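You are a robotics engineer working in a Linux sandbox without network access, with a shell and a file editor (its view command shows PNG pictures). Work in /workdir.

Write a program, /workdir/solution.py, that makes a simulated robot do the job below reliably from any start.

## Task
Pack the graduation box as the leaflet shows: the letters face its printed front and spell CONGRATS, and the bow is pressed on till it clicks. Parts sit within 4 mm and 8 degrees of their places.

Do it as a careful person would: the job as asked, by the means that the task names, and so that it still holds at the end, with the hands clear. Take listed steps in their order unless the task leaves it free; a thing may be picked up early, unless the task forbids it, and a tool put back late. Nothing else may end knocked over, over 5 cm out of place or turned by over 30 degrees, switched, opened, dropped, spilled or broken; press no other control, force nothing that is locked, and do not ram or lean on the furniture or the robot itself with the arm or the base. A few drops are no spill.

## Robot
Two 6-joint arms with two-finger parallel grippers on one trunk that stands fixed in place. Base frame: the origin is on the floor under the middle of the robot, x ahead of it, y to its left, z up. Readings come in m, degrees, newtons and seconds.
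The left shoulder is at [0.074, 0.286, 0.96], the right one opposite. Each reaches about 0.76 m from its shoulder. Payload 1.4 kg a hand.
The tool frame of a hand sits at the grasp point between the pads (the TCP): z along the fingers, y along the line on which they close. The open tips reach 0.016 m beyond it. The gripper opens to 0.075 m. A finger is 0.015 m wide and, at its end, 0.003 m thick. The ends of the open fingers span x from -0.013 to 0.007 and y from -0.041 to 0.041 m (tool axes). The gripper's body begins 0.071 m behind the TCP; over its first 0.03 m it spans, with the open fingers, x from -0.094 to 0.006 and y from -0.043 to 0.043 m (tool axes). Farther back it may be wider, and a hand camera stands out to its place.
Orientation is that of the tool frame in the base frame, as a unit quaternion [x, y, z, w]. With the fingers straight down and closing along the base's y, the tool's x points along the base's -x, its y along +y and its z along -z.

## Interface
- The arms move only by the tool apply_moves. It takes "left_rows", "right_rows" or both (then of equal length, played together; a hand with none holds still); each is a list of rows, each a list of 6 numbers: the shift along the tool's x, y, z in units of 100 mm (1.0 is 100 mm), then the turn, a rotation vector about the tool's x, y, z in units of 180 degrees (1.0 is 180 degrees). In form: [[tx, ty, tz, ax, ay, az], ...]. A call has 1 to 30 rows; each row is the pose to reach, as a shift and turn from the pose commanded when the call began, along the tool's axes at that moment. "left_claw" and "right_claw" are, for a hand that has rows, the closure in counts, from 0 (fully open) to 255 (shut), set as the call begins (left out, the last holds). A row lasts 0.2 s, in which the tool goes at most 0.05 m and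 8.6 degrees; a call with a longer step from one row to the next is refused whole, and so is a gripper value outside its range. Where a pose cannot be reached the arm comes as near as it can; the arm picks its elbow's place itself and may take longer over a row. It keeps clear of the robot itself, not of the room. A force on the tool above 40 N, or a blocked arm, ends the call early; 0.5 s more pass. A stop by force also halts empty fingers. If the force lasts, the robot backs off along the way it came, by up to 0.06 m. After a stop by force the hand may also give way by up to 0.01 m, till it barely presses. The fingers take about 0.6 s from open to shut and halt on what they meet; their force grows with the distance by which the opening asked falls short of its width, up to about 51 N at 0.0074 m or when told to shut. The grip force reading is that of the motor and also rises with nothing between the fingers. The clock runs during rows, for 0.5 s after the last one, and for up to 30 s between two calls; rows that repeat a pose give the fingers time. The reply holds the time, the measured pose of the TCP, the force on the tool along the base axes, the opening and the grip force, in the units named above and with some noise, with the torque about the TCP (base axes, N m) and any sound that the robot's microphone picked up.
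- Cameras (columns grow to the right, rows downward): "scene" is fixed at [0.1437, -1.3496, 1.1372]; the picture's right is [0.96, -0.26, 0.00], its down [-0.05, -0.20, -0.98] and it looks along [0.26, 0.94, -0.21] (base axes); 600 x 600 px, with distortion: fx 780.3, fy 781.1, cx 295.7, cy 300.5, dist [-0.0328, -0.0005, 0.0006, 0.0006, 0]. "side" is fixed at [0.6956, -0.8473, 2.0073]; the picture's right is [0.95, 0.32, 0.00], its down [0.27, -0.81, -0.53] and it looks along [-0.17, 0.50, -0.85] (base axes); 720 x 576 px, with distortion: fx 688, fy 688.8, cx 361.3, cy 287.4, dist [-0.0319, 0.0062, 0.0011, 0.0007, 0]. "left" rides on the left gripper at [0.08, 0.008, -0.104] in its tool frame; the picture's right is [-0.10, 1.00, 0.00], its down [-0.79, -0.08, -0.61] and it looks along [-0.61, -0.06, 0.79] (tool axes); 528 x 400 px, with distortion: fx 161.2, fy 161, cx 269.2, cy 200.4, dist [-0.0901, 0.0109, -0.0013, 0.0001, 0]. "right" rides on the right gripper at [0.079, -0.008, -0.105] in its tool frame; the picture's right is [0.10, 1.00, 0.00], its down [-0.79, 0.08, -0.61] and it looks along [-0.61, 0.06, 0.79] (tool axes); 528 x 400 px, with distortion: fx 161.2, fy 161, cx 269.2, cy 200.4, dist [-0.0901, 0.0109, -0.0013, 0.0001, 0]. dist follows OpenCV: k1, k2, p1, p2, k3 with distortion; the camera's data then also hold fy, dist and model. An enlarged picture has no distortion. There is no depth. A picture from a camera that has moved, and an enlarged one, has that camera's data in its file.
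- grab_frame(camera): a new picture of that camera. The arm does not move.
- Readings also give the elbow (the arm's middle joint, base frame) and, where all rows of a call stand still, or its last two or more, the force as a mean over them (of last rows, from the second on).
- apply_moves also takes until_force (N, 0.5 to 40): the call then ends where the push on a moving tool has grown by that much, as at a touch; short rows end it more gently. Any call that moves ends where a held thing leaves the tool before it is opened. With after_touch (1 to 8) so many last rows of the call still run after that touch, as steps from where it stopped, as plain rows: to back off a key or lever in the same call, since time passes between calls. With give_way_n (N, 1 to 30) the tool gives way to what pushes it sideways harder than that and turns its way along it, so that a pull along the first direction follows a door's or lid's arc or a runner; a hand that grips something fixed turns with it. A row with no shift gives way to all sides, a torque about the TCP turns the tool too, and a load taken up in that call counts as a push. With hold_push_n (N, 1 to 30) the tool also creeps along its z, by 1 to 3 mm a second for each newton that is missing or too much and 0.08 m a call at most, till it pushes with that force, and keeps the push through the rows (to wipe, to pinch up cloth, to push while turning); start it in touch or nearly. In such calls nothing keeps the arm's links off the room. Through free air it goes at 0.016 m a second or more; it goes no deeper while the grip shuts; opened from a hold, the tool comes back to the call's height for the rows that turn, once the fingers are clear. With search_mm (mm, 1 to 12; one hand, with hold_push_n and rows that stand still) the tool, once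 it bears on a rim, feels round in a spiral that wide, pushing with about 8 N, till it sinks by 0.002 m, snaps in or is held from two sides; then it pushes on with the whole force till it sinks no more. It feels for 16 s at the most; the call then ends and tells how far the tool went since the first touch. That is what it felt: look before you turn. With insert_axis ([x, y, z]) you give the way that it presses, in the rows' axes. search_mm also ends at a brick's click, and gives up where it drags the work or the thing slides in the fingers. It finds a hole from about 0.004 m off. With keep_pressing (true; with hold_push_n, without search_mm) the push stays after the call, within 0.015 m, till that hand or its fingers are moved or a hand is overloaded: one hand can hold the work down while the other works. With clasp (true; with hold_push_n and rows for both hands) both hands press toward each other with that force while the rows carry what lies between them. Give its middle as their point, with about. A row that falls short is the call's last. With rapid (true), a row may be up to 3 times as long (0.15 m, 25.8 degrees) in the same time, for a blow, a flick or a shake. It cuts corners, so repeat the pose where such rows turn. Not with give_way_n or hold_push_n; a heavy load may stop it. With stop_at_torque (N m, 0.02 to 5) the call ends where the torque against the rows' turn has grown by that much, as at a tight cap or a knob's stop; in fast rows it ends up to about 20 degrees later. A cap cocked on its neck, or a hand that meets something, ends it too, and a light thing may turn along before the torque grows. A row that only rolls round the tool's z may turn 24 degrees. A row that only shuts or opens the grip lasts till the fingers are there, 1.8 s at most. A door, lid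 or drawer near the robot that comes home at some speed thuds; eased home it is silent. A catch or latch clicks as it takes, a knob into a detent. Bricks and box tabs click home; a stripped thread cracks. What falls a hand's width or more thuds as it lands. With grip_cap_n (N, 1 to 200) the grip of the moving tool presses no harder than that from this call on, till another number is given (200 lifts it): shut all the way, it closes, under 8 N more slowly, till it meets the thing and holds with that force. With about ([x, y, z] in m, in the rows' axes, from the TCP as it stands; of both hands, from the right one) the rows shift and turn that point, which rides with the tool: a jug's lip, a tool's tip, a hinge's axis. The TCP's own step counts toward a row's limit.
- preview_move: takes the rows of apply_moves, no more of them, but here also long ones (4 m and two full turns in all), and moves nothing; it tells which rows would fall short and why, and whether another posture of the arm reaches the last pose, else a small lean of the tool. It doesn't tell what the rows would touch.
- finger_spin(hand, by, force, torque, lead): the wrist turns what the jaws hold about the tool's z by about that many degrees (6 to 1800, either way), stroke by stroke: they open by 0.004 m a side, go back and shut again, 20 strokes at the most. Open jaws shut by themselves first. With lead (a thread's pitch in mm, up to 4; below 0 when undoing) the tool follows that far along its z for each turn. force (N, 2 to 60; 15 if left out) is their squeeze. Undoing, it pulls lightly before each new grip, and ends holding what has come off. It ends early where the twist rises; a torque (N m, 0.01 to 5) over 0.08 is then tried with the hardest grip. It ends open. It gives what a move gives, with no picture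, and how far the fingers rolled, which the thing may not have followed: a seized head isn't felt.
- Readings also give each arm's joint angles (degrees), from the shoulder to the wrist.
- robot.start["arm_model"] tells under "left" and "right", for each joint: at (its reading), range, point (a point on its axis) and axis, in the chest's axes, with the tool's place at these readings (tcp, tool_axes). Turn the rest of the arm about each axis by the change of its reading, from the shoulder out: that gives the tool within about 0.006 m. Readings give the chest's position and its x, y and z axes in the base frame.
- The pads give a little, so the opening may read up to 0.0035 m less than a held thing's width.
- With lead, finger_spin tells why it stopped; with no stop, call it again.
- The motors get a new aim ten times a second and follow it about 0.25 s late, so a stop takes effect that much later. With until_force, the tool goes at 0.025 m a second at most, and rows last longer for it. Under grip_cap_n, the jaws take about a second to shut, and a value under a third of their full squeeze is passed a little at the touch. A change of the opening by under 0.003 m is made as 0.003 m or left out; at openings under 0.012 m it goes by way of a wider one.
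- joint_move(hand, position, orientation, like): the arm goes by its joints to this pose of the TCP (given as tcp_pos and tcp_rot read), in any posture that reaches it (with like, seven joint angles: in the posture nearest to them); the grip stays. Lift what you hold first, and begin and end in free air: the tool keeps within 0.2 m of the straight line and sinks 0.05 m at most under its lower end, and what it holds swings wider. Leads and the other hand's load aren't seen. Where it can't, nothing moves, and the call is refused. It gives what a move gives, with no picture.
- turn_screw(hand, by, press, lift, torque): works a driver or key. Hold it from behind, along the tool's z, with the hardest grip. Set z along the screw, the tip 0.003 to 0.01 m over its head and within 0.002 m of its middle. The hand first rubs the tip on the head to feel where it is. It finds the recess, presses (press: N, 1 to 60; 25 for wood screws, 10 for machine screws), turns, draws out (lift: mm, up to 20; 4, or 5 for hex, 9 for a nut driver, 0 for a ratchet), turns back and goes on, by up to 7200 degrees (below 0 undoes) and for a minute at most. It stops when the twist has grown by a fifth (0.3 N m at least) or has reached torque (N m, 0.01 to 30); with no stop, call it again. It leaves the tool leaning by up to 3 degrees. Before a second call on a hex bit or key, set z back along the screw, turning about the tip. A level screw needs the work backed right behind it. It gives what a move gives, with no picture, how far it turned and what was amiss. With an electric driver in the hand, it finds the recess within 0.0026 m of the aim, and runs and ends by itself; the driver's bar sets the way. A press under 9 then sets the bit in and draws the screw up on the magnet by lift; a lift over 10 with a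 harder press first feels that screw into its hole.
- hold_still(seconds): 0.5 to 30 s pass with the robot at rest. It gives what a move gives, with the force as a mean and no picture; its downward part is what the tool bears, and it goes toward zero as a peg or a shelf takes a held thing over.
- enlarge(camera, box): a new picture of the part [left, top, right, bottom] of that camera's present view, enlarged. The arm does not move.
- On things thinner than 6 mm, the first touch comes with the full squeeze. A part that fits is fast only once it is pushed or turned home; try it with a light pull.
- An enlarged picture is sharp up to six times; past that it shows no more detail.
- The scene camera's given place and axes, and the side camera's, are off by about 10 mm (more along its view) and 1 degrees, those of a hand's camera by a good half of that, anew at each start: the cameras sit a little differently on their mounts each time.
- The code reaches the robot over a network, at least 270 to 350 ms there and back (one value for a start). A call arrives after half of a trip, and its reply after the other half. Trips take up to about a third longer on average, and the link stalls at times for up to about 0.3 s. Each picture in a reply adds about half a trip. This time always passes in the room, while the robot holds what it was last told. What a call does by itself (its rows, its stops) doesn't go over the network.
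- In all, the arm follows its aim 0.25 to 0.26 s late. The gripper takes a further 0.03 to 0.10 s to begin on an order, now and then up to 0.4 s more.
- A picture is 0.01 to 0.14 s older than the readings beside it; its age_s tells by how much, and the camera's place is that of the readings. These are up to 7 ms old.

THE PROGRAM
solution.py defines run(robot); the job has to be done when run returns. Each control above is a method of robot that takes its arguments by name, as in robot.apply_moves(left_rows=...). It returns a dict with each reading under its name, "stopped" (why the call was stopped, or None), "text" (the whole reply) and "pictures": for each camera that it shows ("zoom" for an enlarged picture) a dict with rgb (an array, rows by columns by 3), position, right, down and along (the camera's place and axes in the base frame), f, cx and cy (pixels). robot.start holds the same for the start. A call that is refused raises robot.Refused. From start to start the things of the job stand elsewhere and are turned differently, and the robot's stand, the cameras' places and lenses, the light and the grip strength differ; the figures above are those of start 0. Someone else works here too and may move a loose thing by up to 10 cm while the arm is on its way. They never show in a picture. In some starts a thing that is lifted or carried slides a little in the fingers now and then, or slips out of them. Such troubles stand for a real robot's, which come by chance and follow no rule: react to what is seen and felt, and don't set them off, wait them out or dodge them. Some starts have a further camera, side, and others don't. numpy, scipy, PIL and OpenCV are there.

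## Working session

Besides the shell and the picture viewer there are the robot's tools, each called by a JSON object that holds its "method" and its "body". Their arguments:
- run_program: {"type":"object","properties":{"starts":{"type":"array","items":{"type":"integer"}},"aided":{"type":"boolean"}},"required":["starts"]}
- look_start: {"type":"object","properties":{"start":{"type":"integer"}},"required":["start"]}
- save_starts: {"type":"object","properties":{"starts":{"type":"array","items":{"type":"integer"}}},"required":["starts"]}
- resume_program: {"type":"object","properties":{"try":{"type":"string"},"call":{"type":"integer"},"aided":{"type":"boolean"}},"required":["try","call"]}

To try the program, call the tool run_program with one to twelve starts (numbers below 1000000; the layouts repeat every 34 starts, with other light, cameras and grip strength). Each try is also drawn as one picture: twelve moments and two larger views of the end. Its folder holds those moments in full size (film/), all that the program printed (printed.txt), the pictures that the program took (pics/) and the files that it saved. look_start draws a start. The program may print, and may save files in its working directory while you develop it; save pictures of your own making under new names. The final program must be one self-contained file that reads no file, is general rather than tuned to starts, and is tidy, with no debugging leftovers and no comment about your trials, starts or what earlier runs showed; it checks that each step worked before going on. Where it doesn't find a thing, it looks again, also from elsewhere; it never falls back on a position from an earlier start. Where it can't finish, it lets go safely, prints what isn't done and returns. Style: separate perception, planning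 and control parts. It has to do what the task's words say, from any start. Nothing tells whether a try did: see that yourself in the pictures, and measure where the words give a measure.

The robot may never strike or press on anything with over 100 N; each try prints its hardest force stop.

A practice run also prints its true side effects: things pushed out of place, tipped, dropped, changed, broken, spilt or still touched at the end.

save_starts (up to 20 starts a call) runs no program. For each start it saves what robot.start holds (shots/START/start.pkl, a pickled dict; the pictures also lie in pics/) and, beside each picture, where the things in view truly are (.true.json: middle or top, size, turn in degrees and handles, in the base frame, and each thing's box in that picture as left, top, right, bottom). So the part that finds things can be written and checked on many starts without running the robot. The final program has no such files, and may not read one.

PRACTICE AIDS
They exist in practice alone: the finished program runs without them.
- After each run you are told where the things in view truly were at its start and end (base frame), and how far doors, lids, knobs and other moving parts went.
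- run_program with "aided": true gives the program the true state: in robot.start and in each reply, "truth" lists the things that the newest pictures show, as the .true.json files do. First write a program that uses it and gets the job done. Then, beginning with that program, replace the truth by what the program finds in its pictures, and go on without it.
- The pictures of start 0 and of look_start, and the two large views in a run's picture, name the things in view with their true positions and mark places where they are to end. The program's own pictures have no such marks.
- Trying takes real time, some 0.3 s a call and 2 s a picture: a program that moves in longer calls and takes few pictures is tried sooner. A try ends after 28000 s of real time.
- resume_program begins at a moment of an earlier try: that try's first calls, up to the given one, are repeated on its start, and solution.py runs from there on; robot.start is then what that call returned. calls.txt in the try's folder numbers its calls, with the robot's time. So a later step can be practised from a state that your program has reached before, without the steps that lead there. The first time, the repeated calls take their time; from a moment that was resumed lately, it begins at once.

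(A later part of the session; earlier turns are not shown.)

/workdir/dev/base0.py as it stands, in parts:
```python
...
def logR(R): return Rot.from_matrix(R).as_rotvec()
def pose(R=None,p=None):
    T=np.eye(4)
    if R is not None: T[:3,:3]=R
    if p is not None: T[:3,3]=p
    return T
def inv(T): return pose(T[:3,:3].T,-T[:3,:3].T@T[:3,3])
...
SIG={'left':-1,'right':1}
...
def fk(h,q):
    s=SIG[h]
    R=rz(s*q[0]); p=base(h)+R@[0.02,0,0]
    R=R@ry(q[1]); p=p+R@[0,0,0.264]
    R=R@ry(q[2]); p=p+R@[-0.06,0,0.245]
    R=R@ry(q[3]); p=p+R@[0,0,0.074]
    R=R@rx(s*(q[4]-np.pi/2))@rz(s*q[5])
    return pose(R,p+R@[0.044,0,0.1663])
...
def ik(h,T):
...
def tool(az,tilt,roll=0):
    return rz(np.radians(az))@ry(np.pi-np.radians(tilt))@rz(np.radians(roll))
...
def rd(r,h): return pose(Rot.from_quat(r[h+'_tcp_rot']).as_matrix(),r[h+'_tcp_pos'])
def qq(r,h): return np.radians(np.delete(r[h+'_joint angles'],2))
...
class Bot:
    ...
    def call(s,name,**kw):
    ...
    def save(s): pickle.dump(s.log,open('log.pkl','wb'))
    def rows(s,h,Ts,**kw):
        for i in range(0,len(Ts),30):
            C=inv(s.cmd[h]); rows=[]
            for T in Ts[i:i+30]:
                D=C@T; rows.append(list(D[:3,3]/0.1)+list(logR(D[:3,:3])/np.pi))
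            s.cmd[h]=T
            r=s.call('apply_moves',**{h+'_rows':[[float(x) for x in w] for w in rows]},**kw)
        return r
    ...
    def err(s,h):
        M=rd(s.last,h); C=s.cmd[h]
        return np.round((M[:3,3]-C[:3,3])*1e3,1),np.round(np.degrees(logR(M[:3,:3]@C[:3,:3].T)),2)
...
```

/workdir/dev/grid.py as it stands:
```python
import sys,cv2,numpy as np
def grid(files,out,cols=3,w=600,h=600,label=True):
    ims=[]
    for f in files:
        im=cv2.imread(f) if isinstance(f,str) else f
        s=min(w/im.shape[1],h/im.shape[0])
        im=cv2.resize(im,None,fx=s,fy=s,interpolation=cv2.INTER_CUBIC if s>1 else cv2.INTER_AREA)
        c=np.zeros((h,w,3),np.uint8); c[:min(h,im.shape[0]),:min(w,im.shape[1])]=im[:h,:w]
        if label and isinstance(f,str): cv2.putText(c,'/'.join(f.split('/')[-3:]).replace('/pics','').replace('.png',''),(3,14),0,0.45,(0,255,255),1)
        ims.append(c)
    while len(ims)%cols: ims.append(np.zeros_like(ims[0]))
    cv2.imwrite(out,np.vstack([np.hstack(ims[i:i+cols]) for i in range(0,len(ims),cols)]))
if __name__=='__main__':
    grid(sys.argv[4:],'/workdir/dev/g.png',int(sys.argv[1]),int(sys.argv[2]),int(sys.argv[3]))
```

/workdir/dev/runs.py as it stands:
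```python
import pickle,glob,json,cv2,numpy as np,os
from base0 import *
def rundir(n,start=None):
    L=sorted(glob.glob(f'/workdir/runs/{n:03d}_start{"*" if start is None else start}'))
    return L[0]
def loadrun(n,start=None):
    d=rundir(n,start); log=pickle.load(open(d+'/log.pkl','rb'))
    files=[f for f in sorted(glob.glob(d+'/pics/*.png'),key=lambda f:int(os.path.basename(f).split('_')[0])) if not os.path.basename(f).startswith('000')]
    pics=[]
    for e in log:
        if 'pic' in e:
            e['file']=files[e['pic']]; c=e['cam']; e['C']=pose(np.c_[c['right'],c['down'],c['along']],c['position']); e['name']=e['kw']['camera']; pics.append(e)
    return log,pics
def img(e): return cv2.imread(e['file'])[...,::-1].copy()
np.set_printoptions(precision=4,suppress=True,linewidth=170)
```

{"method": "run_program", "body": {"starts": [5], "aided": true}}

```text
start 5: the program ran to its end; ended at 31 s after 14 calls; force stops 0; side effects: none; picture: runs/008_start5/film.png
truly, at the start (base frame, m): graduation gift box middle [0.631, 0.033, 0.746], turned -80.0 degrees; card insert middle [0.727, -0.306, 0.751], turned 148.0 degrees; chocolate bite cake middle [0.518, 0.574, 0.754], turned 174.0 degrees; lemon bite cake middle [0.535, 0.501, 0.754], turned -172.0 degrees; red velvet bite cake middle [0.456, 0.189, 0.754], turned -104.0 degrees; lemon bite cake middle [0.572, 0.288, 0.754], turned 79.0 degrees; lemon bite cake middle [0.477, 0.371, 0.754], turned 154.0 degrees; red velvet bite cake middle [0.642, 0.275, 0.754], turned -83.0 degrees; lemon bite cake middle [0.483, 0.274, 0.754], turned -76.0 degrees; chocolate bite cake middle [0.74, 0.236, 0.754], turned -148.0 degrees; red letter pick middle [0.476, -0.249, 0.766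], turned -95.0 degrees; orange letter pick middle [0.525, -0.305, 0.766], turned -95.0 degrees; yellow letter pick middle [0.485, -0.149, 0.766], turned -95.0 degrees; green letter pick middle [0.533, -0.203, 0.766], turned -95.0 degrees; teal letter pick middle [0.471, -0.3, 0.766], turned -95.0 degrees; blue letter pick middle [0.537, -0.152, 0.766], turned -95.0 degrees
truly, at the end (base frame, m): graduation gift box middle [0.518, 0.035, 0.746], turned -79.0 degrees; card insert middle [0.727, -0.306, 0.751], turned 148.0 degrees; chocolate bite cake middle [0.518, 0.574, 0.754], turned 174.0 degrees; lemon bite cake middle [0.535, 0.501, 0.754], turned -172.0 degrees; red velvet bite cake middle [0.456, 0.189, 0.754], turned -104.0 degrees; lemon bite cake middle [0.572, 0.288, 0.754], turned 79.0 degrees; lemon bite cake middle [0.477, 0.371, 0.754], turned 154.0 degrees; red velvet bite cake middle [0.642, 0.275, 0.754], turned -83.0 degrees; lemon bite cake middle [0.483, 0.274, 0.754], turned -76.0 degrees; chocolate bite cake middle [0.74, 0.236, 0.754], turned -148.0 degrees; red letter pick middle [0.476, -0.249, 0.766], turned -95.0 degrees; orange letter pick middle [0.525, -0.305, 0.766], turned -95.0 degrees; yellow letter pick middle [0.486, -0.149, 0.766], turned -95.0 degrees; green letter pick middle [0.533, -0.203, 0.766], turned -95.0 degrees; teal letter pick middle [0.472, -0.3, 0.766], turned -95.0 degrees; blue letter pick middle [0.537, -0.152, 0.766], turned -95.0 degrees
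2.5]
left_elbow: [0.1281, 0.328, 1.219]
right_tcp_pos: [0.6022, 0.0372, 0.758]
right_tcp_rot: [-0.267, 0.905, 0.096, 0.317]
right_force: [-3.4, -2.1, 3.3]
right_mean force: [-3.37, -2.09, 3.11]
right_moment: [-0.03, 0.04, 0.01]
right_finger_gap: 0.0
right_gripper_force: 34.7
right_joint angles: [31.7, 75.6, 0.0, 40.2, 25.5, 89.0, -0.9]
right_elbow: [0.2951, -0.155, 1.0261]
right joints allow a turn about the tool's z of: [120.0, -120.0]
chest position: [-0.0002, 0.0002, 0.96]
chest axes: [[1.0, 0.0, 0.0001], [0.0, 1.0, 0.0], [-0.0001, 0.0, 1.0]]
[ 0.0002 -0.0003  0.0004]
clock: 20.1
left_tcp_pos: [0.3478, 0.4243, 0.9448]
left_tcp_rot: [-0.084, 0.994, 0.01, 0.068]
left_force: [2.2, 1.9, 0.8]
left_moment: [0.03, 0.06, -0.03]
left_finger_gap: 0.0749
left_gripper_force: 0.0
left_joint angles: [-22.2, 11.6, 0.0, 99.0, 61.7, 88.8, -12.5]
left_elbow: [0.1281, 0.328, 1.219]
right_tcp_pos: [0.478, 0.0447, 0.7579]
right_tcp_rot: [-0.252, 0.895, 0.096, 0.355]
right_force: [2.9, 1.0, 3.0]
right_moment: [-0.05, 0.02, 0.04]
right_finger_gap: 0.0
right_gripper_force: 34.2
right_joint angles: [41.1, 49.8, 0.0, 95.3, -7.9, 96.9, 6.9]
right_elbow: [0.2269, -0.154, 1.1302]
right joints allow a turn about the tool's z of: [110.0, -130.0]
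chest position: [-0.0001, 0.0002, 0.96]
chest axes: [[1.0, 0.0, 0.0], [0.0, 1.0, 0.0], [0.0, 0.0, 1.0]]
STOPPED apply_moves stopped in row 13 (right hand): the force on the tool changed by as much as was asked; the commanded pose now lies on the row's line, as far along as the tool got
clock: 28.5
left_tcp_pos: [0.3476, 0.4247, 0.9445]
left_tcp_rot: [-0.084, 0.994, 0.011, 0.066]
left_force: [-0.1, -0.1, -0.1]
left_moment: [-0.04, 0.03, 0.0]
left_finger_gap: 0.0749
left_gripper_force: 0.0
left_joint angles: [-22.3, 11.7, 0.0, 98.9, 61.7, 88.9, -12.6]
left_elbow: [0.1281, 0.328, 1.219]
right_tcp_pos: [0.6228, -0.1555, 0.8311]
right_tcp_rot: [-0.09, 0.833, 0.056, 0.543]
right_force: [-3.9, 0.4, 7.8]
right_moment: [-0.34, 1.29, -0.24]
right_finger_gap: 0.0
right_gripper_force: 34.2
right_joint angles: [15.1, 44.0, 0.0, 105.6, -35.7, 92.8, 1.0]
right_elbow: [0.257, -0.2468, 1.15]
right joints allow a turn about the tool's z of: [110.0, -120.0]
chest position: [-0.0003, 0.0003, 0.96]
chest axes: [[1.0, 0.0, 0.0002], [0.0, 1.0, -0.0001], [-0.0002, 0.0001, 1.0]]
stopped in row 13 (right hand): the force on the tool changed by as much as was asked; the commanded pose now lies on the row's line, as far along as the tool got
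touch z 0.09709999999999996
```

```bash
cd /workdir; P=runs/008_start5/pics; ls $P; python3 dev/grid.py 2 700 700 $P/0*_zoom.png $(ls $P/*side.png | tail -1); head -30 runs/008_start5/printed.txt | tail -18
```

```text
000_left.json
000_left.png
000_right.json
000_right.png
000_scene.json
000_scene.png
000_side.json
000_side.png
012_side.json
012_side.png
017_zoom.json
017_zoom.png
right_force: [-3.1, -2.4, 2.2]
right_moment: [0.0, 0.07, 0.03]
right_finger_gap: 0.0
right_gripper_force: 33.8
right_joint angles: [31.7, 75.6, 0.0, 40.2, 25.5, 89.0, -0.9]
right_elbow: [0.2951, -0.155, 1.0261]
right joints allow a turn about the tool's z of: [120.0, -120.0]
chest position: [-0.0002, 0.0002, 0.96]
chest axes: [[1.0, 0.0, 0.0001], [0.0, 1.0, 0.0], [-0.0001, 0.0, 1.0]]
touch z 0.02400000000000002
clock: 14.5
left_tcp_pos: [0.3477, 0.4242, 0.9448]
left_tcp_rot: [-0.084, 0.994, 0.01, 0.067]
left_force: [1.7, 0.1, 0.9]
left_mean force: [1.74, 1.03, 0.59]
left_moment: [0.01, 0.04, -0.03]
left_finger_gap: 0.0749
left_gripper_force: 0.1
```

View /workdir/dev/g.png

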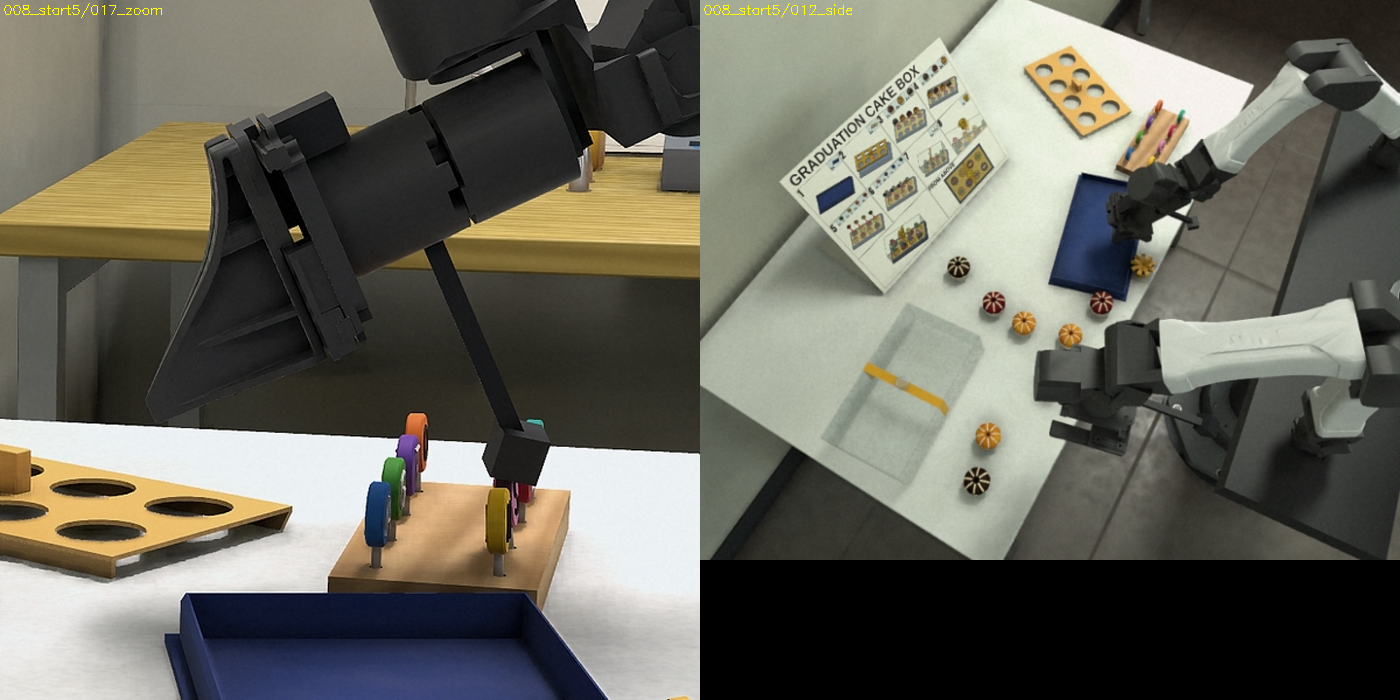

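```bash
cd /workdir; cat > dev/e4.py <<'EOF'
def run(robot):
    b=Bot(robot)
    try: body(b,robot)
    finally: b.save()
def both(b,Q,tag):
    kw={}
    for h in SIG:
        C=inv(b.cmd[h]); rows=[]
        for q in Q[h]:
            T=fk(h,q); D=C@T; rows.append([float(x) for x in list(D[:3,3]/0.1)+list(logR(D[:3,:3])/np.pi)])
        b.cmd[h]=T; kw[h+'_rows']=rows
    b.call('apply_moves',**kw); b.log[-1]['u']={h:Q[h][-1] for h in SIG}; b.log[-1]['tag']=tag
def body(b,robot):
    P={'left':pose(tool(-10,35),[0.64,0.3,0.88]),'right':pose(tool(0,15),[0.45,-0.2,0.87])}
    for h in P:
        r=b.call('joint_move',hand=h,position=[float(x) for x in P[h][:3,3]],orientation=[float(x) for x in Rot.from_matrix(P[h][:3,:3]).as_quat()])
        b.cmd[h]=P[h]; print(b.err(h))
    print(r['text'])
    q0={h:ik(h,P[h]) for h in P}; S=np.radians([0.3,1,-1,1,0.7,0.7])
    def at(*a): return {h:[q0[h]+S*x for x in a] for h in SIG}
    both(b,at(-1,-2,-3,-3),'pre')
    for x in np.arange(-2.75,3.1,0.25): both(b,at(x),'up')
    for k in range(5): both(b,at(3,3,3,3,3),'hold')
    for x in np.arange(2.5,-3.1,-0.5): both(b,at(x),'down')
    for k in range(3): both(b,at(-3,-3,-3,-3,-3),'hold')
    for n in(2,4,12,28):
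        both(b,at(*np.linspace(-3,3,n+1)[1:]),'fast up%d'%n); both(b,at(3),'hold')
        both(b,at(*np.linspace(3,-3,n+1)[1:]),'fast down%d'%n); both(b,at(-3),'hold')
    for A in(1.0,1.5,2.0):
        both(b,at(-3),'hold')
        both(b,at(-1,0,A,A,0,-A,-A,0,A,A,0,-A,-A,0,0),'dither%.1f'%A)
        both(b,at(0,0,0),'hold')
        both(b,at(-2,-3,-3),'back')
EOF
cat dev/base0.py dev/e4.py > solution.py
```

```text
(no output)
```

{"method": "run_program", "body": {"starts": [5,12], "aided": true}}

```text
start 5: the program ran to its end; ended at 114 s after 75 calls; force stops 0; side effects: none; picture: runs/009_start5/film.png
truly, at the start (base frame, m): graduation gift box middle [0.631, 0.033, 0.746], turned -80.0 degrees; card insert middle [0.727, -0.306, 0.751], turned 148.0 degrees; chocolate bite cake middle [0.518, 0.574, 0.754], turned 174.0 degrees; lemon bite cake middle [0.535, 0.501, 0.754], turned -172.0 degrees; red velvet bite cake middle [0.456, 0.189, 0.754], turned -104.0 degrees; lemon bite cake middle [0.572, 0.288, 0.754], turned 79.0 degrees; lemon bite cake middle [0.477, 0.371, 0.754], turned 154.0 degrees; red velvet bite cake middle [0.642, 0.275, 0.754], turned -83.0 degrees; lemon bite cake middle [0.483, 0.274, 0.754], turned -76.0 degrees; chocolate bite cake middle [0.74, 0.236, 0.754], turned -148.0 degrees; red letter pick middle [0.476, -0.249, 0.766], turned -95.0 degrees; orange letter pick middle [0.525, -0.305, 0.766], turned -95.0 degrees; yellow letter pick middle [0.485, -0.149, 0.766], turned -95.0 degrees; green letter pick middle [0.533, -0.203, 0.766], turned -95.0 degrees; teal letter pick middle [0.471, -0.3, 0.766], turned -95.0 degrees; blue letter pick middle [0.537, -0.152, 0.766], turned -95.0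 degrees
truly, at the end (base frame, m): graduation gift box middle [0.631, 0.033, 0.746], turned -80.0 degrees; card insert middle [0.727, -0.306, 0.751], turned 148.0 degrees; chocolate bite cake middle [0.518, 0.574, 0.754], turned 174.0 degrees; lemon bite cake middle [0.535, 0.501, 0.754], turned -172.0 degrees; red velvet bite cake middle [0.456, 0.189, 0.754], turned -104.0 degrees; lemon bite cake middle [0.572, 0.288, 0.754], turned 79.0 degrees; lemon bite cake middle [0.477, 0.371, 0.754], turned 154.0 degrees; red velvet bite cake middle [0.642, 0.275, 0.754], turned -83.0 degrees; lemon bite cake middle [0.483, 0.274, 0.754], turned -76.0 degrees; chocolate bite cake middle [0.74, 0.236, 0.754], turned -148.0 degrees; red letter pick middle [0.476, -0.249, 0.766], turned -95.0 degrees; orange letter pick middle [0.525, -0.305, 0.766], turned -95.0 degrees; yellow letter pick middle [0.485, -0.149, 0.766], turned -95.0 degrees; green letter pick middle [0.533, -0.203, 0.766], turned -95.0 degrees; teal letter pick middle [0.471, -0.3, 0.766], turned -95.0 degrees; blue letter pick middle [0.537, -0.152, 0.766], turned -95.0 degrees
(array([-15.7, -15.3,  -3.3]), array([ 1.46,  2.96, -3.35]))
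(array([-4.3,  5.5, 11.7]), array([0.91, 0.52, 3.59]))
clock: 2.9
left_tcp_pos: [0.6313, 0.3018, 0.8814]
left_tcp_rot: [0.086, 0.953, -0.023, 0.288]
left_force: [-4.3, 0.4, -0.2]
left_moment: [0.03, 0.03, -0.02]
left_finger_gap: 0.0749
left_gripper_force: 0.1
left_joint angles: [-1.2, 51.0, 0.0, 57.3, 38.6, 84.0, -9.7]
left_elbow: [0.285, 0.3049, 1.1258]
right_tcp_pos: [0.4457, -0.1945, 0.8817]
right_tcp_rot: [-0.03, 0.992, 0.012, 0.126]
right_force: [-0.2, -0.1, 0.7]
right_moment: [0.0, 0.05, 0.01]
right_finger_gap: 0.0749
right_gripper_force: 0.0
right_joint angles: [14.9, 26.9, 0.0, 93.0, 45.6, 91.9, 11.1]
right_elbow: [0.1952, -0.2641, 1.1949]
chest position: [-0.0001, 0.0002, 0.96]
chest axes: [[1.0, 0.0001, 0.0], [-0.0001, 1.0, 0.0], [0.0, 0.0, 1.0]]

start 12: the program ran to its end; ended at 114 s after 75 calls; force stops 0; side effects: none; picture: runs/009_start12/film.png
truly, at the start (base frame, m): graduation gift box middle [0.423, -0.09, 0.752], turned -93.0 degrees; card insert middle [0.598, -0.406, 0.757], turned -8.0 degrees; chocolate bite cake middle [0.313, 0.147, 0.76], turned -104.0 degrees; lemon bite cake middle [0.283, 0.466, 0.76], turned 104.0 degrees; red velvet bite cake middle [0.226, -0.186, 0.76], turned 102.0 degrees; lemon bite cake middle [0.288, 0.065, 0.76], turned 174.0 degrees; lemon bite cake middle [0.242, 0.283, 0.76], turned 19.0 degrees; red velvet bite cake middle [0.276, 0.354, 0.76], turned -10.0 degrees; lemon bite cake middle [0.559, -0.056, 0.76], turned 84.0 degrees; chocolate bite cake middle [0.386, 0.393, 0.76], turned 8.0 degrees; red letter pick middle [0.266, -0.42, 0.772], turned -118.0 degrees; orange letter pick middle [0.289, -0.491, 0.772], turned -118.0 degrees; yellow letter pick middle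 [0.314, -0.329, 0.772], turned -118.0 degrees; green letter pick middle [0.338, -0.4, 0.772], turned -118.0 degrees; teal letter pick middle [0.242, -0.466, 0.772], turned -118.0 degrees; blue letter pick middle [0.362, -0.354, 0.772], turned -118.0 degrees
truly, at the end (base frame, m): graduation gift box middle [0.423, -0.09, 0.752], turned -93.0 degrees; card insert middle [0.598, -0.406, 0.757], turned -8.0 degrees; chocolate bite cake middle [0.313, 0.147, 0.76], turned -104.0 degrees; lemon bite cake middle [0.283, 0.466, 0.76], turned 104.0 degrees; red velvet bite cake middle [0.226, -0.186, 0.76], turned 102.0 degrees; lemon bite cake middle [0.288, 0.065, 0.76], turned 174.0 degrees; lemon bite cake middle [0.242, 0.283, 0.76], turned 19.0 degrees; red velvet bite cake middle [0.276, 0.354, 0.76], turned -10.0 degrees; lemon bite cake middle [0.559, -0.056, 0.76], turned 84.0 degrees; chocolate bite cake middle [0.386, 0.393, 0.76], turned 8.0 degrees; red letter pick middle [0.266, -0.42, 0.772], turned -118.0 degrees; orange letter pick middle [0.289, -0.491, 0.772], turned -118.0 degrees; yellow letter pick middle [0.314, -0.329, 0.772], turned -118.0 degrees; green letter pick middle [0.338, -0.4, 0.772], turned -118.0 degrees; teal letter pick middle [0.242, -0.466, 0.772], turned -118.0 degrees; blue letter pick middle [0.362, -0.354, 0.772], turned -118.0 degrees
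(array([-14.1,  16.8,   1.8]), array([0.01, 2.71, 5.  ]))
(array([-16.8,  -2.6,  -1.7]), array([-0.04,  3.18,  2.07]))
clock: 3.0
left_tcp_pos: [0.63, 0.3021, 0.8843]
left_tcp_rot: [0.074, 0.955, -0.023, 0.287]
left_force: [-3.8, -0.3, -0.6]
left_moment: [0.01, 0.03, 0.04]
left_finger_gap: 0.075
left_gripper_force: 0.1
left_joint angles: [-1.2, 50.6, 0.0, 57.3, 39.1, 84.4, -8.4]
left_elbow: [0.2839, 0.3051, 1.128]
right_tcp_pos: [0.4332, -0.2026, 0.8683]
right_tcp_rot: [-0.018, 0.995, 0.002, 0.103]
right_force: [-2.4, -0.3, 0.5]
right_moment: [0.01, 0.02, 0.05]
right_finger_gap: 0.075
right_gripper_force: 0.0
right_joint angles: [14.3, 27.4, 0.0, 95.4, 45.7, 92.5, 12.0]
right_elbow: [0.197, -0.265, 1.1939]
chest position: [-0.0001, -0.0001, 0.96]
chest axes: [[1.0, 0.0001, 0.0], [-0.0001, 1.0, 0.0], [0.0, 0.0, 1.0]]
```

```bash
cd /workdir/dev; cat > a1.py <<'EOF'
from runs import *
import sys
for st in (5,12):
    log,_=loadrun(9,st)
    print('start',st)
    S=np.array([0.3,1,-1,1,0.7,0.7])
    for k,e in enumerate(log):
        if 'u' not in e: continue
        if st==12 and e['tag'] in('up','down') and k%3: continue
        s='%-11s %5.1f'%(e['tag'],e['rep']['clock'])
        for h in SIG:
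            q=ik(h,rd(e['rep'],h)); q=np.degrees(0.5*(q+qq(e['rep'],h)))
            s+=' |'+' '.join('%5.2f'%x for x in (np.degrees(e['u'][h])-q)*np.sign(S))
        print(s, ' u2=%.2f'%np.degrees(e['u']['left'][1]))
EOF
python3 a1.py
```

```text
start 5
pre           4.6 |-0.43 -1.72 -1.29 -1.76 -1.35 -0.83 |-0.48 -1.66 -1.05 -1.42 -0.70 -0.93  u2=49.09
up            5.6 |-0.36 -1.40 -0.68 -1.18 -0.99 -0.53 |-0.40 -1.43 -0.83 -1.18 -0.52 -0.75  u2=49.34
up            6.6 |-0.27 -1.21 -0.54 -0.95 -0.77 -0.41 |-0.34 -1.19 -0.44 -0.80 -0.46 -0.59  u2=49.59
up            7.6 |-0.22 -0.93 -0.23 -0.64 -0.64 -0.18 |-0.26 -0.99 -0.19 -0.55 -0.29 -0.41  u2=49.84
up            8.7 |-0.15 -0.75 -0.10 -0.52 -0.49 -0.06 |-0.18 -0.73  0.09 -0.28 -0.11 -0.28  u2=50.09
up            9.7 |-0.07 -0.50  0.15 -0.27 -0.32  0.11 |-0.11 -0.53  0.26 -0.11  0.08 -0.11  u2=50.34
up           10.7 |-0.05 -0.31  0.40 -0.06 -0.09  0.27 |-0.07 -0.29  0.52  0.14  0.19  0.04  u2=50.59
up           11.8 | 0.09 -0.06  0.65  0.19  0.09  0.46 |-0.09 -0.02  0.78  0.37  0.31  0.17  u2=50.84
up           12.8 | 0.08  0.21  0.95  0.48  0.20  0.55 | 0.01  0.23  1.02  0.62  0.48  0.31  u2=51.09
up           13.9 | 0.03  0.45  1.20  0.75  0.29  0.74 | 0.07  0.48  1.30  0.90  0.66  0.53  u2=51.34
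up           14.9 | 0.11  0.64  1.02  0.86  0.45  0.69 | 0.06  0.73  1.54  1.15  0.82  0.67  u2=51.59
up           16.0 | 0.11  0.92  1.27  1.17  0.61  0.74 | 0.21  0.87  1.04  1.14  1.01  0.81  u2=51.84
up           17.1 | 0.17  1.16  1.54  1.46  0.74  0.74 | 0.12  1.11  1.29  1.33  1.07  1.00  u2=52.09
up           18.1 | 0.24  1.35  1.33  1.28  0.90  0.81 | 0.19  1.36  1.54  1.63  1.20  1.16  u2=52.34
up           19.1 | 0.31  1.60  1.44  1.39  1.07  0.93 | 0.25  1.63  1.58  1.41  1.14  0.86  u2=52.59
up           20.2 | 0.38  1.79  1.19  1.19  1.17  1.04 | 0.34  1.50  1.57  1.38  1.15  1.05  u2=52.84
up           21.2 | 0.38  2.01  1.38  1.21  1.20  1.11 | 0.39  1.56  1.47  1.29  1.16  1.10  u2=53.09
up           22.2 | 0.46  1.92  1.71  1.50  0.97  0.75 | 0.44  1.42  1.42  1.22  1.16  1.10  u2=53.34
up           23.3 | 0.53  2.12  1.87  1.67  1.12  0.81 | 0.53  1.33  1.20  1.23  1.24  1.19  u2=53.59
up           24.4 | 0.52  1.96  1.86  1.86  1.01  0.67 | 0.60  1.42  1.33  1.23  1.26  1.15  u2=53.84
up           25.4 | 0.60  2.08  1.92  1.72  1.17  0.86 | 0.63  1.32  1.23  1.20  1.30  1.11  u2=54.09
up           26.5 | 0.52  1.86  1.48  1.54  1.04  0.67 | 0.66  1.58  1.43  1.43  1.46  1.20  u2=54.34
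up           27.5 | 0.60  2.05  1.64  1.66  1.20  0.79 | 0.74  1.42  1.29  1.31  1.45  1.06  u2=54.59
up           28.6 | 0.56  2.40  2.14  2.13  1.05  0.68 | 0.42  1.34  0.99  1.04  1.02  0.76  u2=54.84
up           29.6 | 0.65  1.89  1.70  1.58  1.25  0.87 | 0.50  1.61  1.29  1.25  1.08  0.94  u2=55.09
hold         31.4 | 0.65  1.89  1.70  1.58  1.25  0.87 | 0.49  1.46  1.35  1.12  1.07  0.93  u2=55.09
hold         33.3 | 0.65  1.89  1.70  1.58  1.25  0.87 | 0.49  1.46  1.35  1.12  1.07  0.93  u2=55.09
hold         35.1 | 0.65  1.89  1.70  1.58  1.25  0.87 | 0.49  1.46  1.35  1.12  1.07  0.93  u2=55.09
hold         36.9 | 0.65  1.89  1.70  1.58  1.25  0.87 | 0.49  1.46  1.35  1.12  1.07  0.93  u2=55.09
hold         38.8 | 0.65  1.89  1.70  1.58  1.25  0.87 | 0.49  1.46  1.35  1.12  1.07  0.93  u2=55.09
down         39.8 | 0.50  1.41  1.18  1.10  0.90  0.52 | 0.37  0.97  0.85  0.64  0.78  0.60  u2=54.59
down         40.9 | 0.35  1.01  0.81  0.72  0.61  0.17 | 0.22  0.47  0.32  0.11  0.43  0.26  u2=54.09
down         41.9 | 0.20  0.52  0.30  0.16  0.26 -0.18 | 0.23 -0.08 -0.25 -0.41  0.14 -0.05  u2=53.59
down         42.9 | 0.14  0.01 -0.21 -0.30 -0.07 -0.45 | 0.11 -0.50 -0.73 -0.91 -0.15 -0.37  u2=53.09
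down         44.0 | 0.11 -0.44 -0.26 -0.84 -0.35 -0.63 | 0.05 -0.95 -1.17 -1.34 -0.46 -0.74  u2=52.59
down         45.0 | 0.05 -0.93 -0.40 -1.16 -0.58 -0.57 |-0.12 -1.39 -0.99 -1.39 -0.85 -1.10  u2=52.09
down         46.2 |-0.10 -1.44 -0.84 -1.43 -0.95 -0.70 |-0.16 -1.89 -1.38 -1.67 -0.77 -0.72  u2=51.59
down         47.2 |-0.22 -1.89 -0.35 -1.22 -1.16 -0.78 |-0.29 -2.24 -1.07 -1.53 -0.89 -0.70  u2=51.09
down         48.3 |-0.29 -2.35 -0.62 -1.43 -1.21 -0.70 |-0.27 -2.05 -1.05 -1.31 -1.04 -0.71  u2=50.59
down         49.3 |-0.32 -2.55 -0.85 -1.45 -1.27 -0.76 |-0.29 -2.15 -1.29 -1.65 -1.13 -0.67  u2=50.09
down         50.4 |-0.19 -2.43 -0.75 -1.33 -1.11 -0.80 |-0.44 -2.00 -0.83 -1.16 -1.27 -0.80  u2=49.59
down         51.4 |-0.24 -2.23 -0.23 -1.18 -1.05 -0.83 |-0.41 -2.08 -1.16 -1.45 -1.31 -0.88  u2=49.09
hold         53.2 |-0.23 -2.10 -0.10 -0.87 -0.95 -0.57 |-0.39 -2.06 -1.13 -1.33 -1.20 -0.81  u2=49.09
hold         55.1 |-0.23 -2.10 -0.10 -0.87 -0.95 -0.57 |-0.39 -2.06 -1.13 -1.33 -1.20 -0.81  u2=49.09
hold         56.9 |-0.22 -2.10 -0.10 -0.87 -0.94 -0.57 |-0.39 -2.06 -1.13 -1.33 -1.20 -0.81  u2=49.09
fast up2     58.2 | 0.58  2.31  1.73  2.43  1.44  1.19 | 0.70  1.66  1.74  2.25  1.44  1.45  u2=55.09
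hold         59.2 | 0.54  1.65  1.48  1.27  1.21  0.83 | 0.62  1.52  1.56  1.28  1.09  1.10  u2=55.09
fast down2   60.8 | 0.00 -1.94 -0.18 -1.24 -0.92 -0.62 |-0.30 -1.56 -0.61 -1.04 -1.29 -0.98  u2=49.09
hold         61.9 |-0.02 -1.91 -0.13 -1.15 -0.98 -0.25 |-0.30 -1.55 -0.59 -1.00 -1.01 -0.73  u2=49.09
fast up4     63.5 | 0.50  2.15  2.35  2.41  1.26  0.92 | 0.61  1.63  1.74  1.78  1.43  1.25  u2=55.09
hold         64.6 | 0.49  2.15  2.36  2.31  1.11  0.73 | 0.59  1.52  1.53  1.42  1.12  0.87  u2=55.09
fast down4   66.3 |-0.14 -2.21 -0.22 -1.41 -1.44 -0.84 |-0.40 -1.73 -1.09 -1.72 -1.26 -1.09  u2=49.09
hold         67.4 |-0.16 -2.05 -0.32 -1.20 -1.16 -0.53 |-0.39 -1.71 -1.00 -1.47 -1.06 -0.93  u2=49.09
fast up12    70.6 | 0.57  1.69  1.34  1.69  1.16  0.96 | 0.41  1.53  1.48  1.46  1.11  1.23  u2=55.09
hold         71.6 | 0.57  1.71  1.38  1.71  1.12  0.75 | 0.39  1.40  1.34  1.18  1.07  0.94  u2=55.09
fast down12  74.8 |-0.25 -2.01 -0.07 -1.06 -0.97 -0.59 |-0.37 -2.15 -1.29 -1.70 -1.11 -0.81  u2=49.09
hold         75.9 |-0.25 -1.99 -0.03 -0.92 -0.87 -0.43 |-0.40 -1.87 -0.88 -1.24 -0.95 -0.84  u2=49.09
fast up28    82.3 | 0.67  2.11  1.91  1.83  1.24  0.72 | 0.51  1.55  1.43  1.36  1.11  1.11  u2=55.09
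hold         83.3 | 0.66  2.11  2.02  1.85  1.17  0.62 | 0.48  1.55  1.44  1.27  0.89  0.99  u2=55.09
fast down28  89.8 |-0.24 -2.22 -0.55 -1.32 -1.05 -0.51 |-0.52 -1.78 -0.71 -1.36 -1.32 -1.04  u2=49.09
hold         90.9 |-0.24 -2.23 -0.54 -1.26 -1.05 -0.46 |-0.51 -1.76 -0.69 -1.34 -1.21 -0.94  u2=49.09
hold         91.9 |-0.24 -2.23 -0.54 -1.26 -1.05 -0.46 |-0.51 -1.76 -0.69 -1.34 -1.21 -0.94  u2=49.09
dither1.0    95.8 | 0.35  0.57  1.01  0.83  0.38  0.16 | 0.08  0.53  0.30  0.13  0.30  0.30  u2=52.09
hold         97.2 | 0.35  0.57  1.01  0.83  0.38  0.16 | 0.08  0.53  0.30  0.13  0.30  0.30  u2=52.09
back         98.6 |-0.25 -2.21 -0.28 -1.15 -1.20 -0.71 |-0.47 -1.87 -0.88 -1.26 -1.26 -0.84  u2=49.09
hold         99.6 |-0.24 -2.23 -0.31 -1.01 -1.13 -0.67 |-0.40 -1.83 -0.84 -1.21 -1.22 -0.77  u2=49.09
dither1.5   103.5 | 0.26  0.62  1.33  0.66  0.27  0.42 | 0.18 -0.10  0.61  0.15  0.31  0.33  u2=52.09
hold        104.9 | 0.26  0.62  1.33  0.66  0.27  0.42 | 0.18 -0.09  0.63  0.15  0.31  0.33  u2=52.09
back        106.4 |-0.32 -2.22 -0.38 -1.31 -1.07 -0.48 |-0.41 -1.84 -0.94 -1.25 -1.28 -1.04  u2=49.09
hold        107.4 |-0.31 -2.23 -0.40 -1.28 -0.94 -0.38 |-0.41 -1.84 -0.95 -1.26 -1.28 -0.93  u2=49.09
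dither2.0   111.2 | 0.09  0.41  1.57  0.39  0.28  0.52 | 0.11 -0.38  0.96  0.20  0.04  0.21  u2=52.09
hold        112.7 | 0.09  0.41  1.57  0.39  0.28  0.52 | 0.11 -0.38  0.96  0.20  0.04  0.21  u2=52.09
back        114.1 |-0.12 -2.03 -0.03 -0.92 -0.88 -0.58 |-0.33 -1.66 -0.61 -1.03 -1.14 -1.02  u2=49.09
start 12
pre           4.7 |-0.33 -1.23 -1.49 -1.77 -0.81 -0.71 |-0.45 -2.15 -1.36 -1.63 -0.86 -0.74  u2=49.09
up            8.0 |-0.12 -0.61 -0.79 -0.95 -0.24 -0.27 |-0.17 -1.33 -0.41 -0.60 -0.35 -0.32  u2=49.84
up           11.1 | 0.04  0.13 -0.05 -0.19  0.28  0.24 |-0.04 -0.59  0.33  0.13  0.06  0.17  u2=50.59
up           14.1 | 0.12  0.84  0.69  0.55  0.66  0.71 | 0.04  0.10  1.12  0.91  0.46  0.67  u2=51.34
up           17.2 | 0.27  1.55  1.42  1.32  1.00  1.07 | 0.21  0.78  0.78  1.02  0.90  1.15  u2=52.09
up           20.5 | 0.29  1.94  1.78  1.70  0.65  0.87 | 0.36  1.47  1.17  1.10  0.92  1.03  u2=52.84
up           23.6 | 0.41  2.34  2.51  2.44  0.84  0.78 | 0.57  1.28  1.17  1.21  0.86  1.14  u2=53.59
up           26.8 | 0.34  2.35  2.45  2.27  0.59  0.70 | 0.61  1.50  1.33  1.24  0.88  1.12  u2=54.34
up           29.9 | 0.47  1.67  1.25  1.35  0.72  0.82 | 0.58  1.16  0.94  1.06  0.91  1.03  u2=55.09
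hold         31.7 | 0.47  1.67  1.26  1.36  0.72  0.77 | 0.51  1.11  0.80  0.79  0.88  1.00  u2=55.09
hold         33.6 | 0.47  1.67  1.26  1.36  0.72  0.77 | 0.51  1.11  0.80  0.79  0.88  1.00  u2=55.09
hold         35.4 | 0.47  1.67  1.26  1.36  0.72  0.77 | 0.51  1.11  0.80  0.79  0.88  1.00  u2=55.09
hold         37.2 | 0.47  1.67  1.26  1.36  0.72  0.77 | 0.51  1.11  0.80  0.79  0.88  1.00  u2=55.09
hold         39.1 | 0.47  1.67  1.26  1.36  0.72  0.77 | 0.51  1.11  0.80  0.79  0.88  1.00  u2=55.09
down         40.1 | 0.33  1.31  0.94  1.03  0.38  0.42 | 0.41  0.61  0.30  0.29  0.53  0.65  u2=54.59
down         43.2 | 0.06  0.00 -0.21 -0.27 -0.52 -0.53 | 0.13 -0.80 -1.14 -1.19 -0.28 -0.24  u2=53.09
down         46.2 |-0.28 -1.33  0.10 -1.04 -0.95 -0.87 |-0.16 -1.84 -0.70 -1.10 -0.77 -0.77  u2=51.59
down         49.4 |-0.30 -2.10 -0.55 -1.33 -0.86 -0.75 |-0.38 -2.31 -1.43 -1.59 -0.81 -0.93  u2=50.09
hold         53.4 |-0.25 -2.07 -0.58 -1.27 -1.07 -0.68 |-0.51 -2.16 -1.27 -1.41 -1.13 -1.10  u2=49.09
hold         55.3 |-0.25 -2.07 -0.58 -1.27 -1.07 -0.68 |-0.50 -2.16 -1.26 -1.40 -1.13 -1.10  u2=49.09
hold         57.1 |-0.25 -2.07 -0.58 -1.27 -1.07 -0.68 |-0.50 -2.16 -1.26 -1.40 -1.13 -1.10  u2=49.09
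fast up2     58.4 | 0.67  2.21  1.88  2.29  1.36  1.35 | 0.70  1.22  1.19  1.81  1.09  1.41  u2=55.09
hold         59.4 | 0.59  1.98  1.79  1.74  1.06  1.05 | 0.68  1.26  1.19  1.09  0.77  1.03  u2=55.09
fast down2   60.6 |-0.35 -2.03 -0.19 -1.89 -1.29 -0.95 |-0.19 -1.77 -0.99 -1.96 -1.20 -0.89  u2=49.09
hold         61.6 |-0.33 -1.40 -0.01 -0.98 -1.00 -0.62 |-0.17 -1.59 -0.99 -1.29 -0.94 -0.67  u2=49.09
fast up4     63.3 | 0.48  1.36  1.37  1.66  1.17  1.31 | 0.51  1.42  1.45  1.54  1.07  1.44  u2=55.09
hold         64.3 | 0.46  1.39  1.49  1.55  0.86  1.06 | 0.53  1.38  1.39  1.22  0.88  1.29  u2=55.09
fast down4   65.9 |-0.04 -1.83 -0.43 -1.42 -0.82 -0.73 |-0.38 -1.87 -1.10 -1.58 -1.10 -0.97  u2=49.09
hold         66.9 |-0.06 -1.67 -0.27 -1.17 -0.56 -0.46 |-0.35 -1.92 -1.19 -1.49 -0.81 -0.75  u2=49.09
fast up12    70.2 | 0.43  2.67  3.31  2.74  0.79  0.93 | 0.52  1.56  1.47  1.60  1.07  0.97  u2=55.09
hold         71.2 | 0.43  2.68  3.32  2.75  0.78  0.88 | 0.49  1.52  1.44  1.34  0.78  0.89  u2=55.09
fast down12  74.4 |-0.31 -2.24 -0.88 -1.45 -0.98 -0.75 |-0.38 -1.66 -0.36 -1.01 -0.78 -1.05  u2=49.09
hold         75.4 |-0.27 -2.19 -0.77 -1.34 -0.93 -0.72 |-0.39 -1.68 -0.37 -0.85 -0.79 -0.95  u2=49.09
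fast up28    81.9 | 0.56  2.09  2.51  2.14  0.95  1.10 | 0.63  1.43  1.20  1.12  1.02  0.96  u2=55.09
hold         82.9 | 0.56  2.10  2.55  2.17  0.90  1.10 | 0.51  1.35  1.21  1.12  0.79  0.90  u2=55.09
fast down28  89.3 |-0.23 -2.14 -0.30 -1.16 -0.87 -0.75 |-0.42 -1.86 -1.01 -1.50 -1.06 -1.02  u2=49.09
hold         90.4 |-0.23 -2.14 -0.32 -1.18 -0.87 -0.75 |-0.41 -1.82 -0.92 -1.39 -1.00 -0.95  u2=49.09
hold         91.4 |-0.23 -2.14 -0.32 -1.18 -0.87 -0.75 |-0.41 -1.82 -0.92 -1.39 -1.00 -0.95  u2=49.09
dither1.0    95.2 | 0.28  0.55  0.87  0.72  0.37  0.15 | 0.21  0.32  0.43  0.36  0.22  0.32  u2=52.09
hold         96.7 | 0.28  0.55  0.87  0.72  0.37  0.15 | 0.21  0.32  0.43  0.36  0.22  0.32  u2=52.09
back         98.1 |-0.33 -2.14 -1.01 -1.81 -1.03 -0.71 |-0.39 -1.83 -0.83 -1.34 -0.99 -0.89  u2=49.09
hold         99.1 |-0.31 -2.15 -1.03 -1.82 -0.92 -0.67 |-0.39 -1.84 -0.85 -1.35 -0.99 -0.88  u2=49.09
dither1.5   102.9 | 0.19  0.57  0.63  0.50  0.17  0.36 | 0.10  0.23  0.50  0.06  0.08  0.11  u2=52.09
hold        104.3 | 0.19  0.57  0.63  0.50  0.17  0.36 | 0.10  0.23  0.50  0.06  0.08  0.11  u2=52.09
back        105.8 |-0.12 -2.12 -0.57 -1.18 -0.67 -0.67 |-0.48 -1.75 -0.91 -1.33 -0.85 -0.87  u2=49.09
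hold        106.8 |-0.13 -2.14 -0.60 -1.19 -0.62 -0.68 |-0.49 -1.76 -0.85 -1.26 -0.85 -0.88  u2=49.09
dither2.0   110.6 | 0.17  0.05  0.99  0.41  0.24  0.45 | 0.18 -0.06  0.88  0.21  0.32  0.44  u2=52.09
hold        112.1 | 0.16  0.05  1.00  0.41  0.23  0.45 | 0.18 -0.06  0.88  0.21  0.32  0.44  u2=52.09
back        113.5 |-0.14 -2.12 -0.44 -1.36 -0.95 -0.65 |-0.31 -1.63 -0.59 -1.28 -0.81 -0.75  u2=49.09
```

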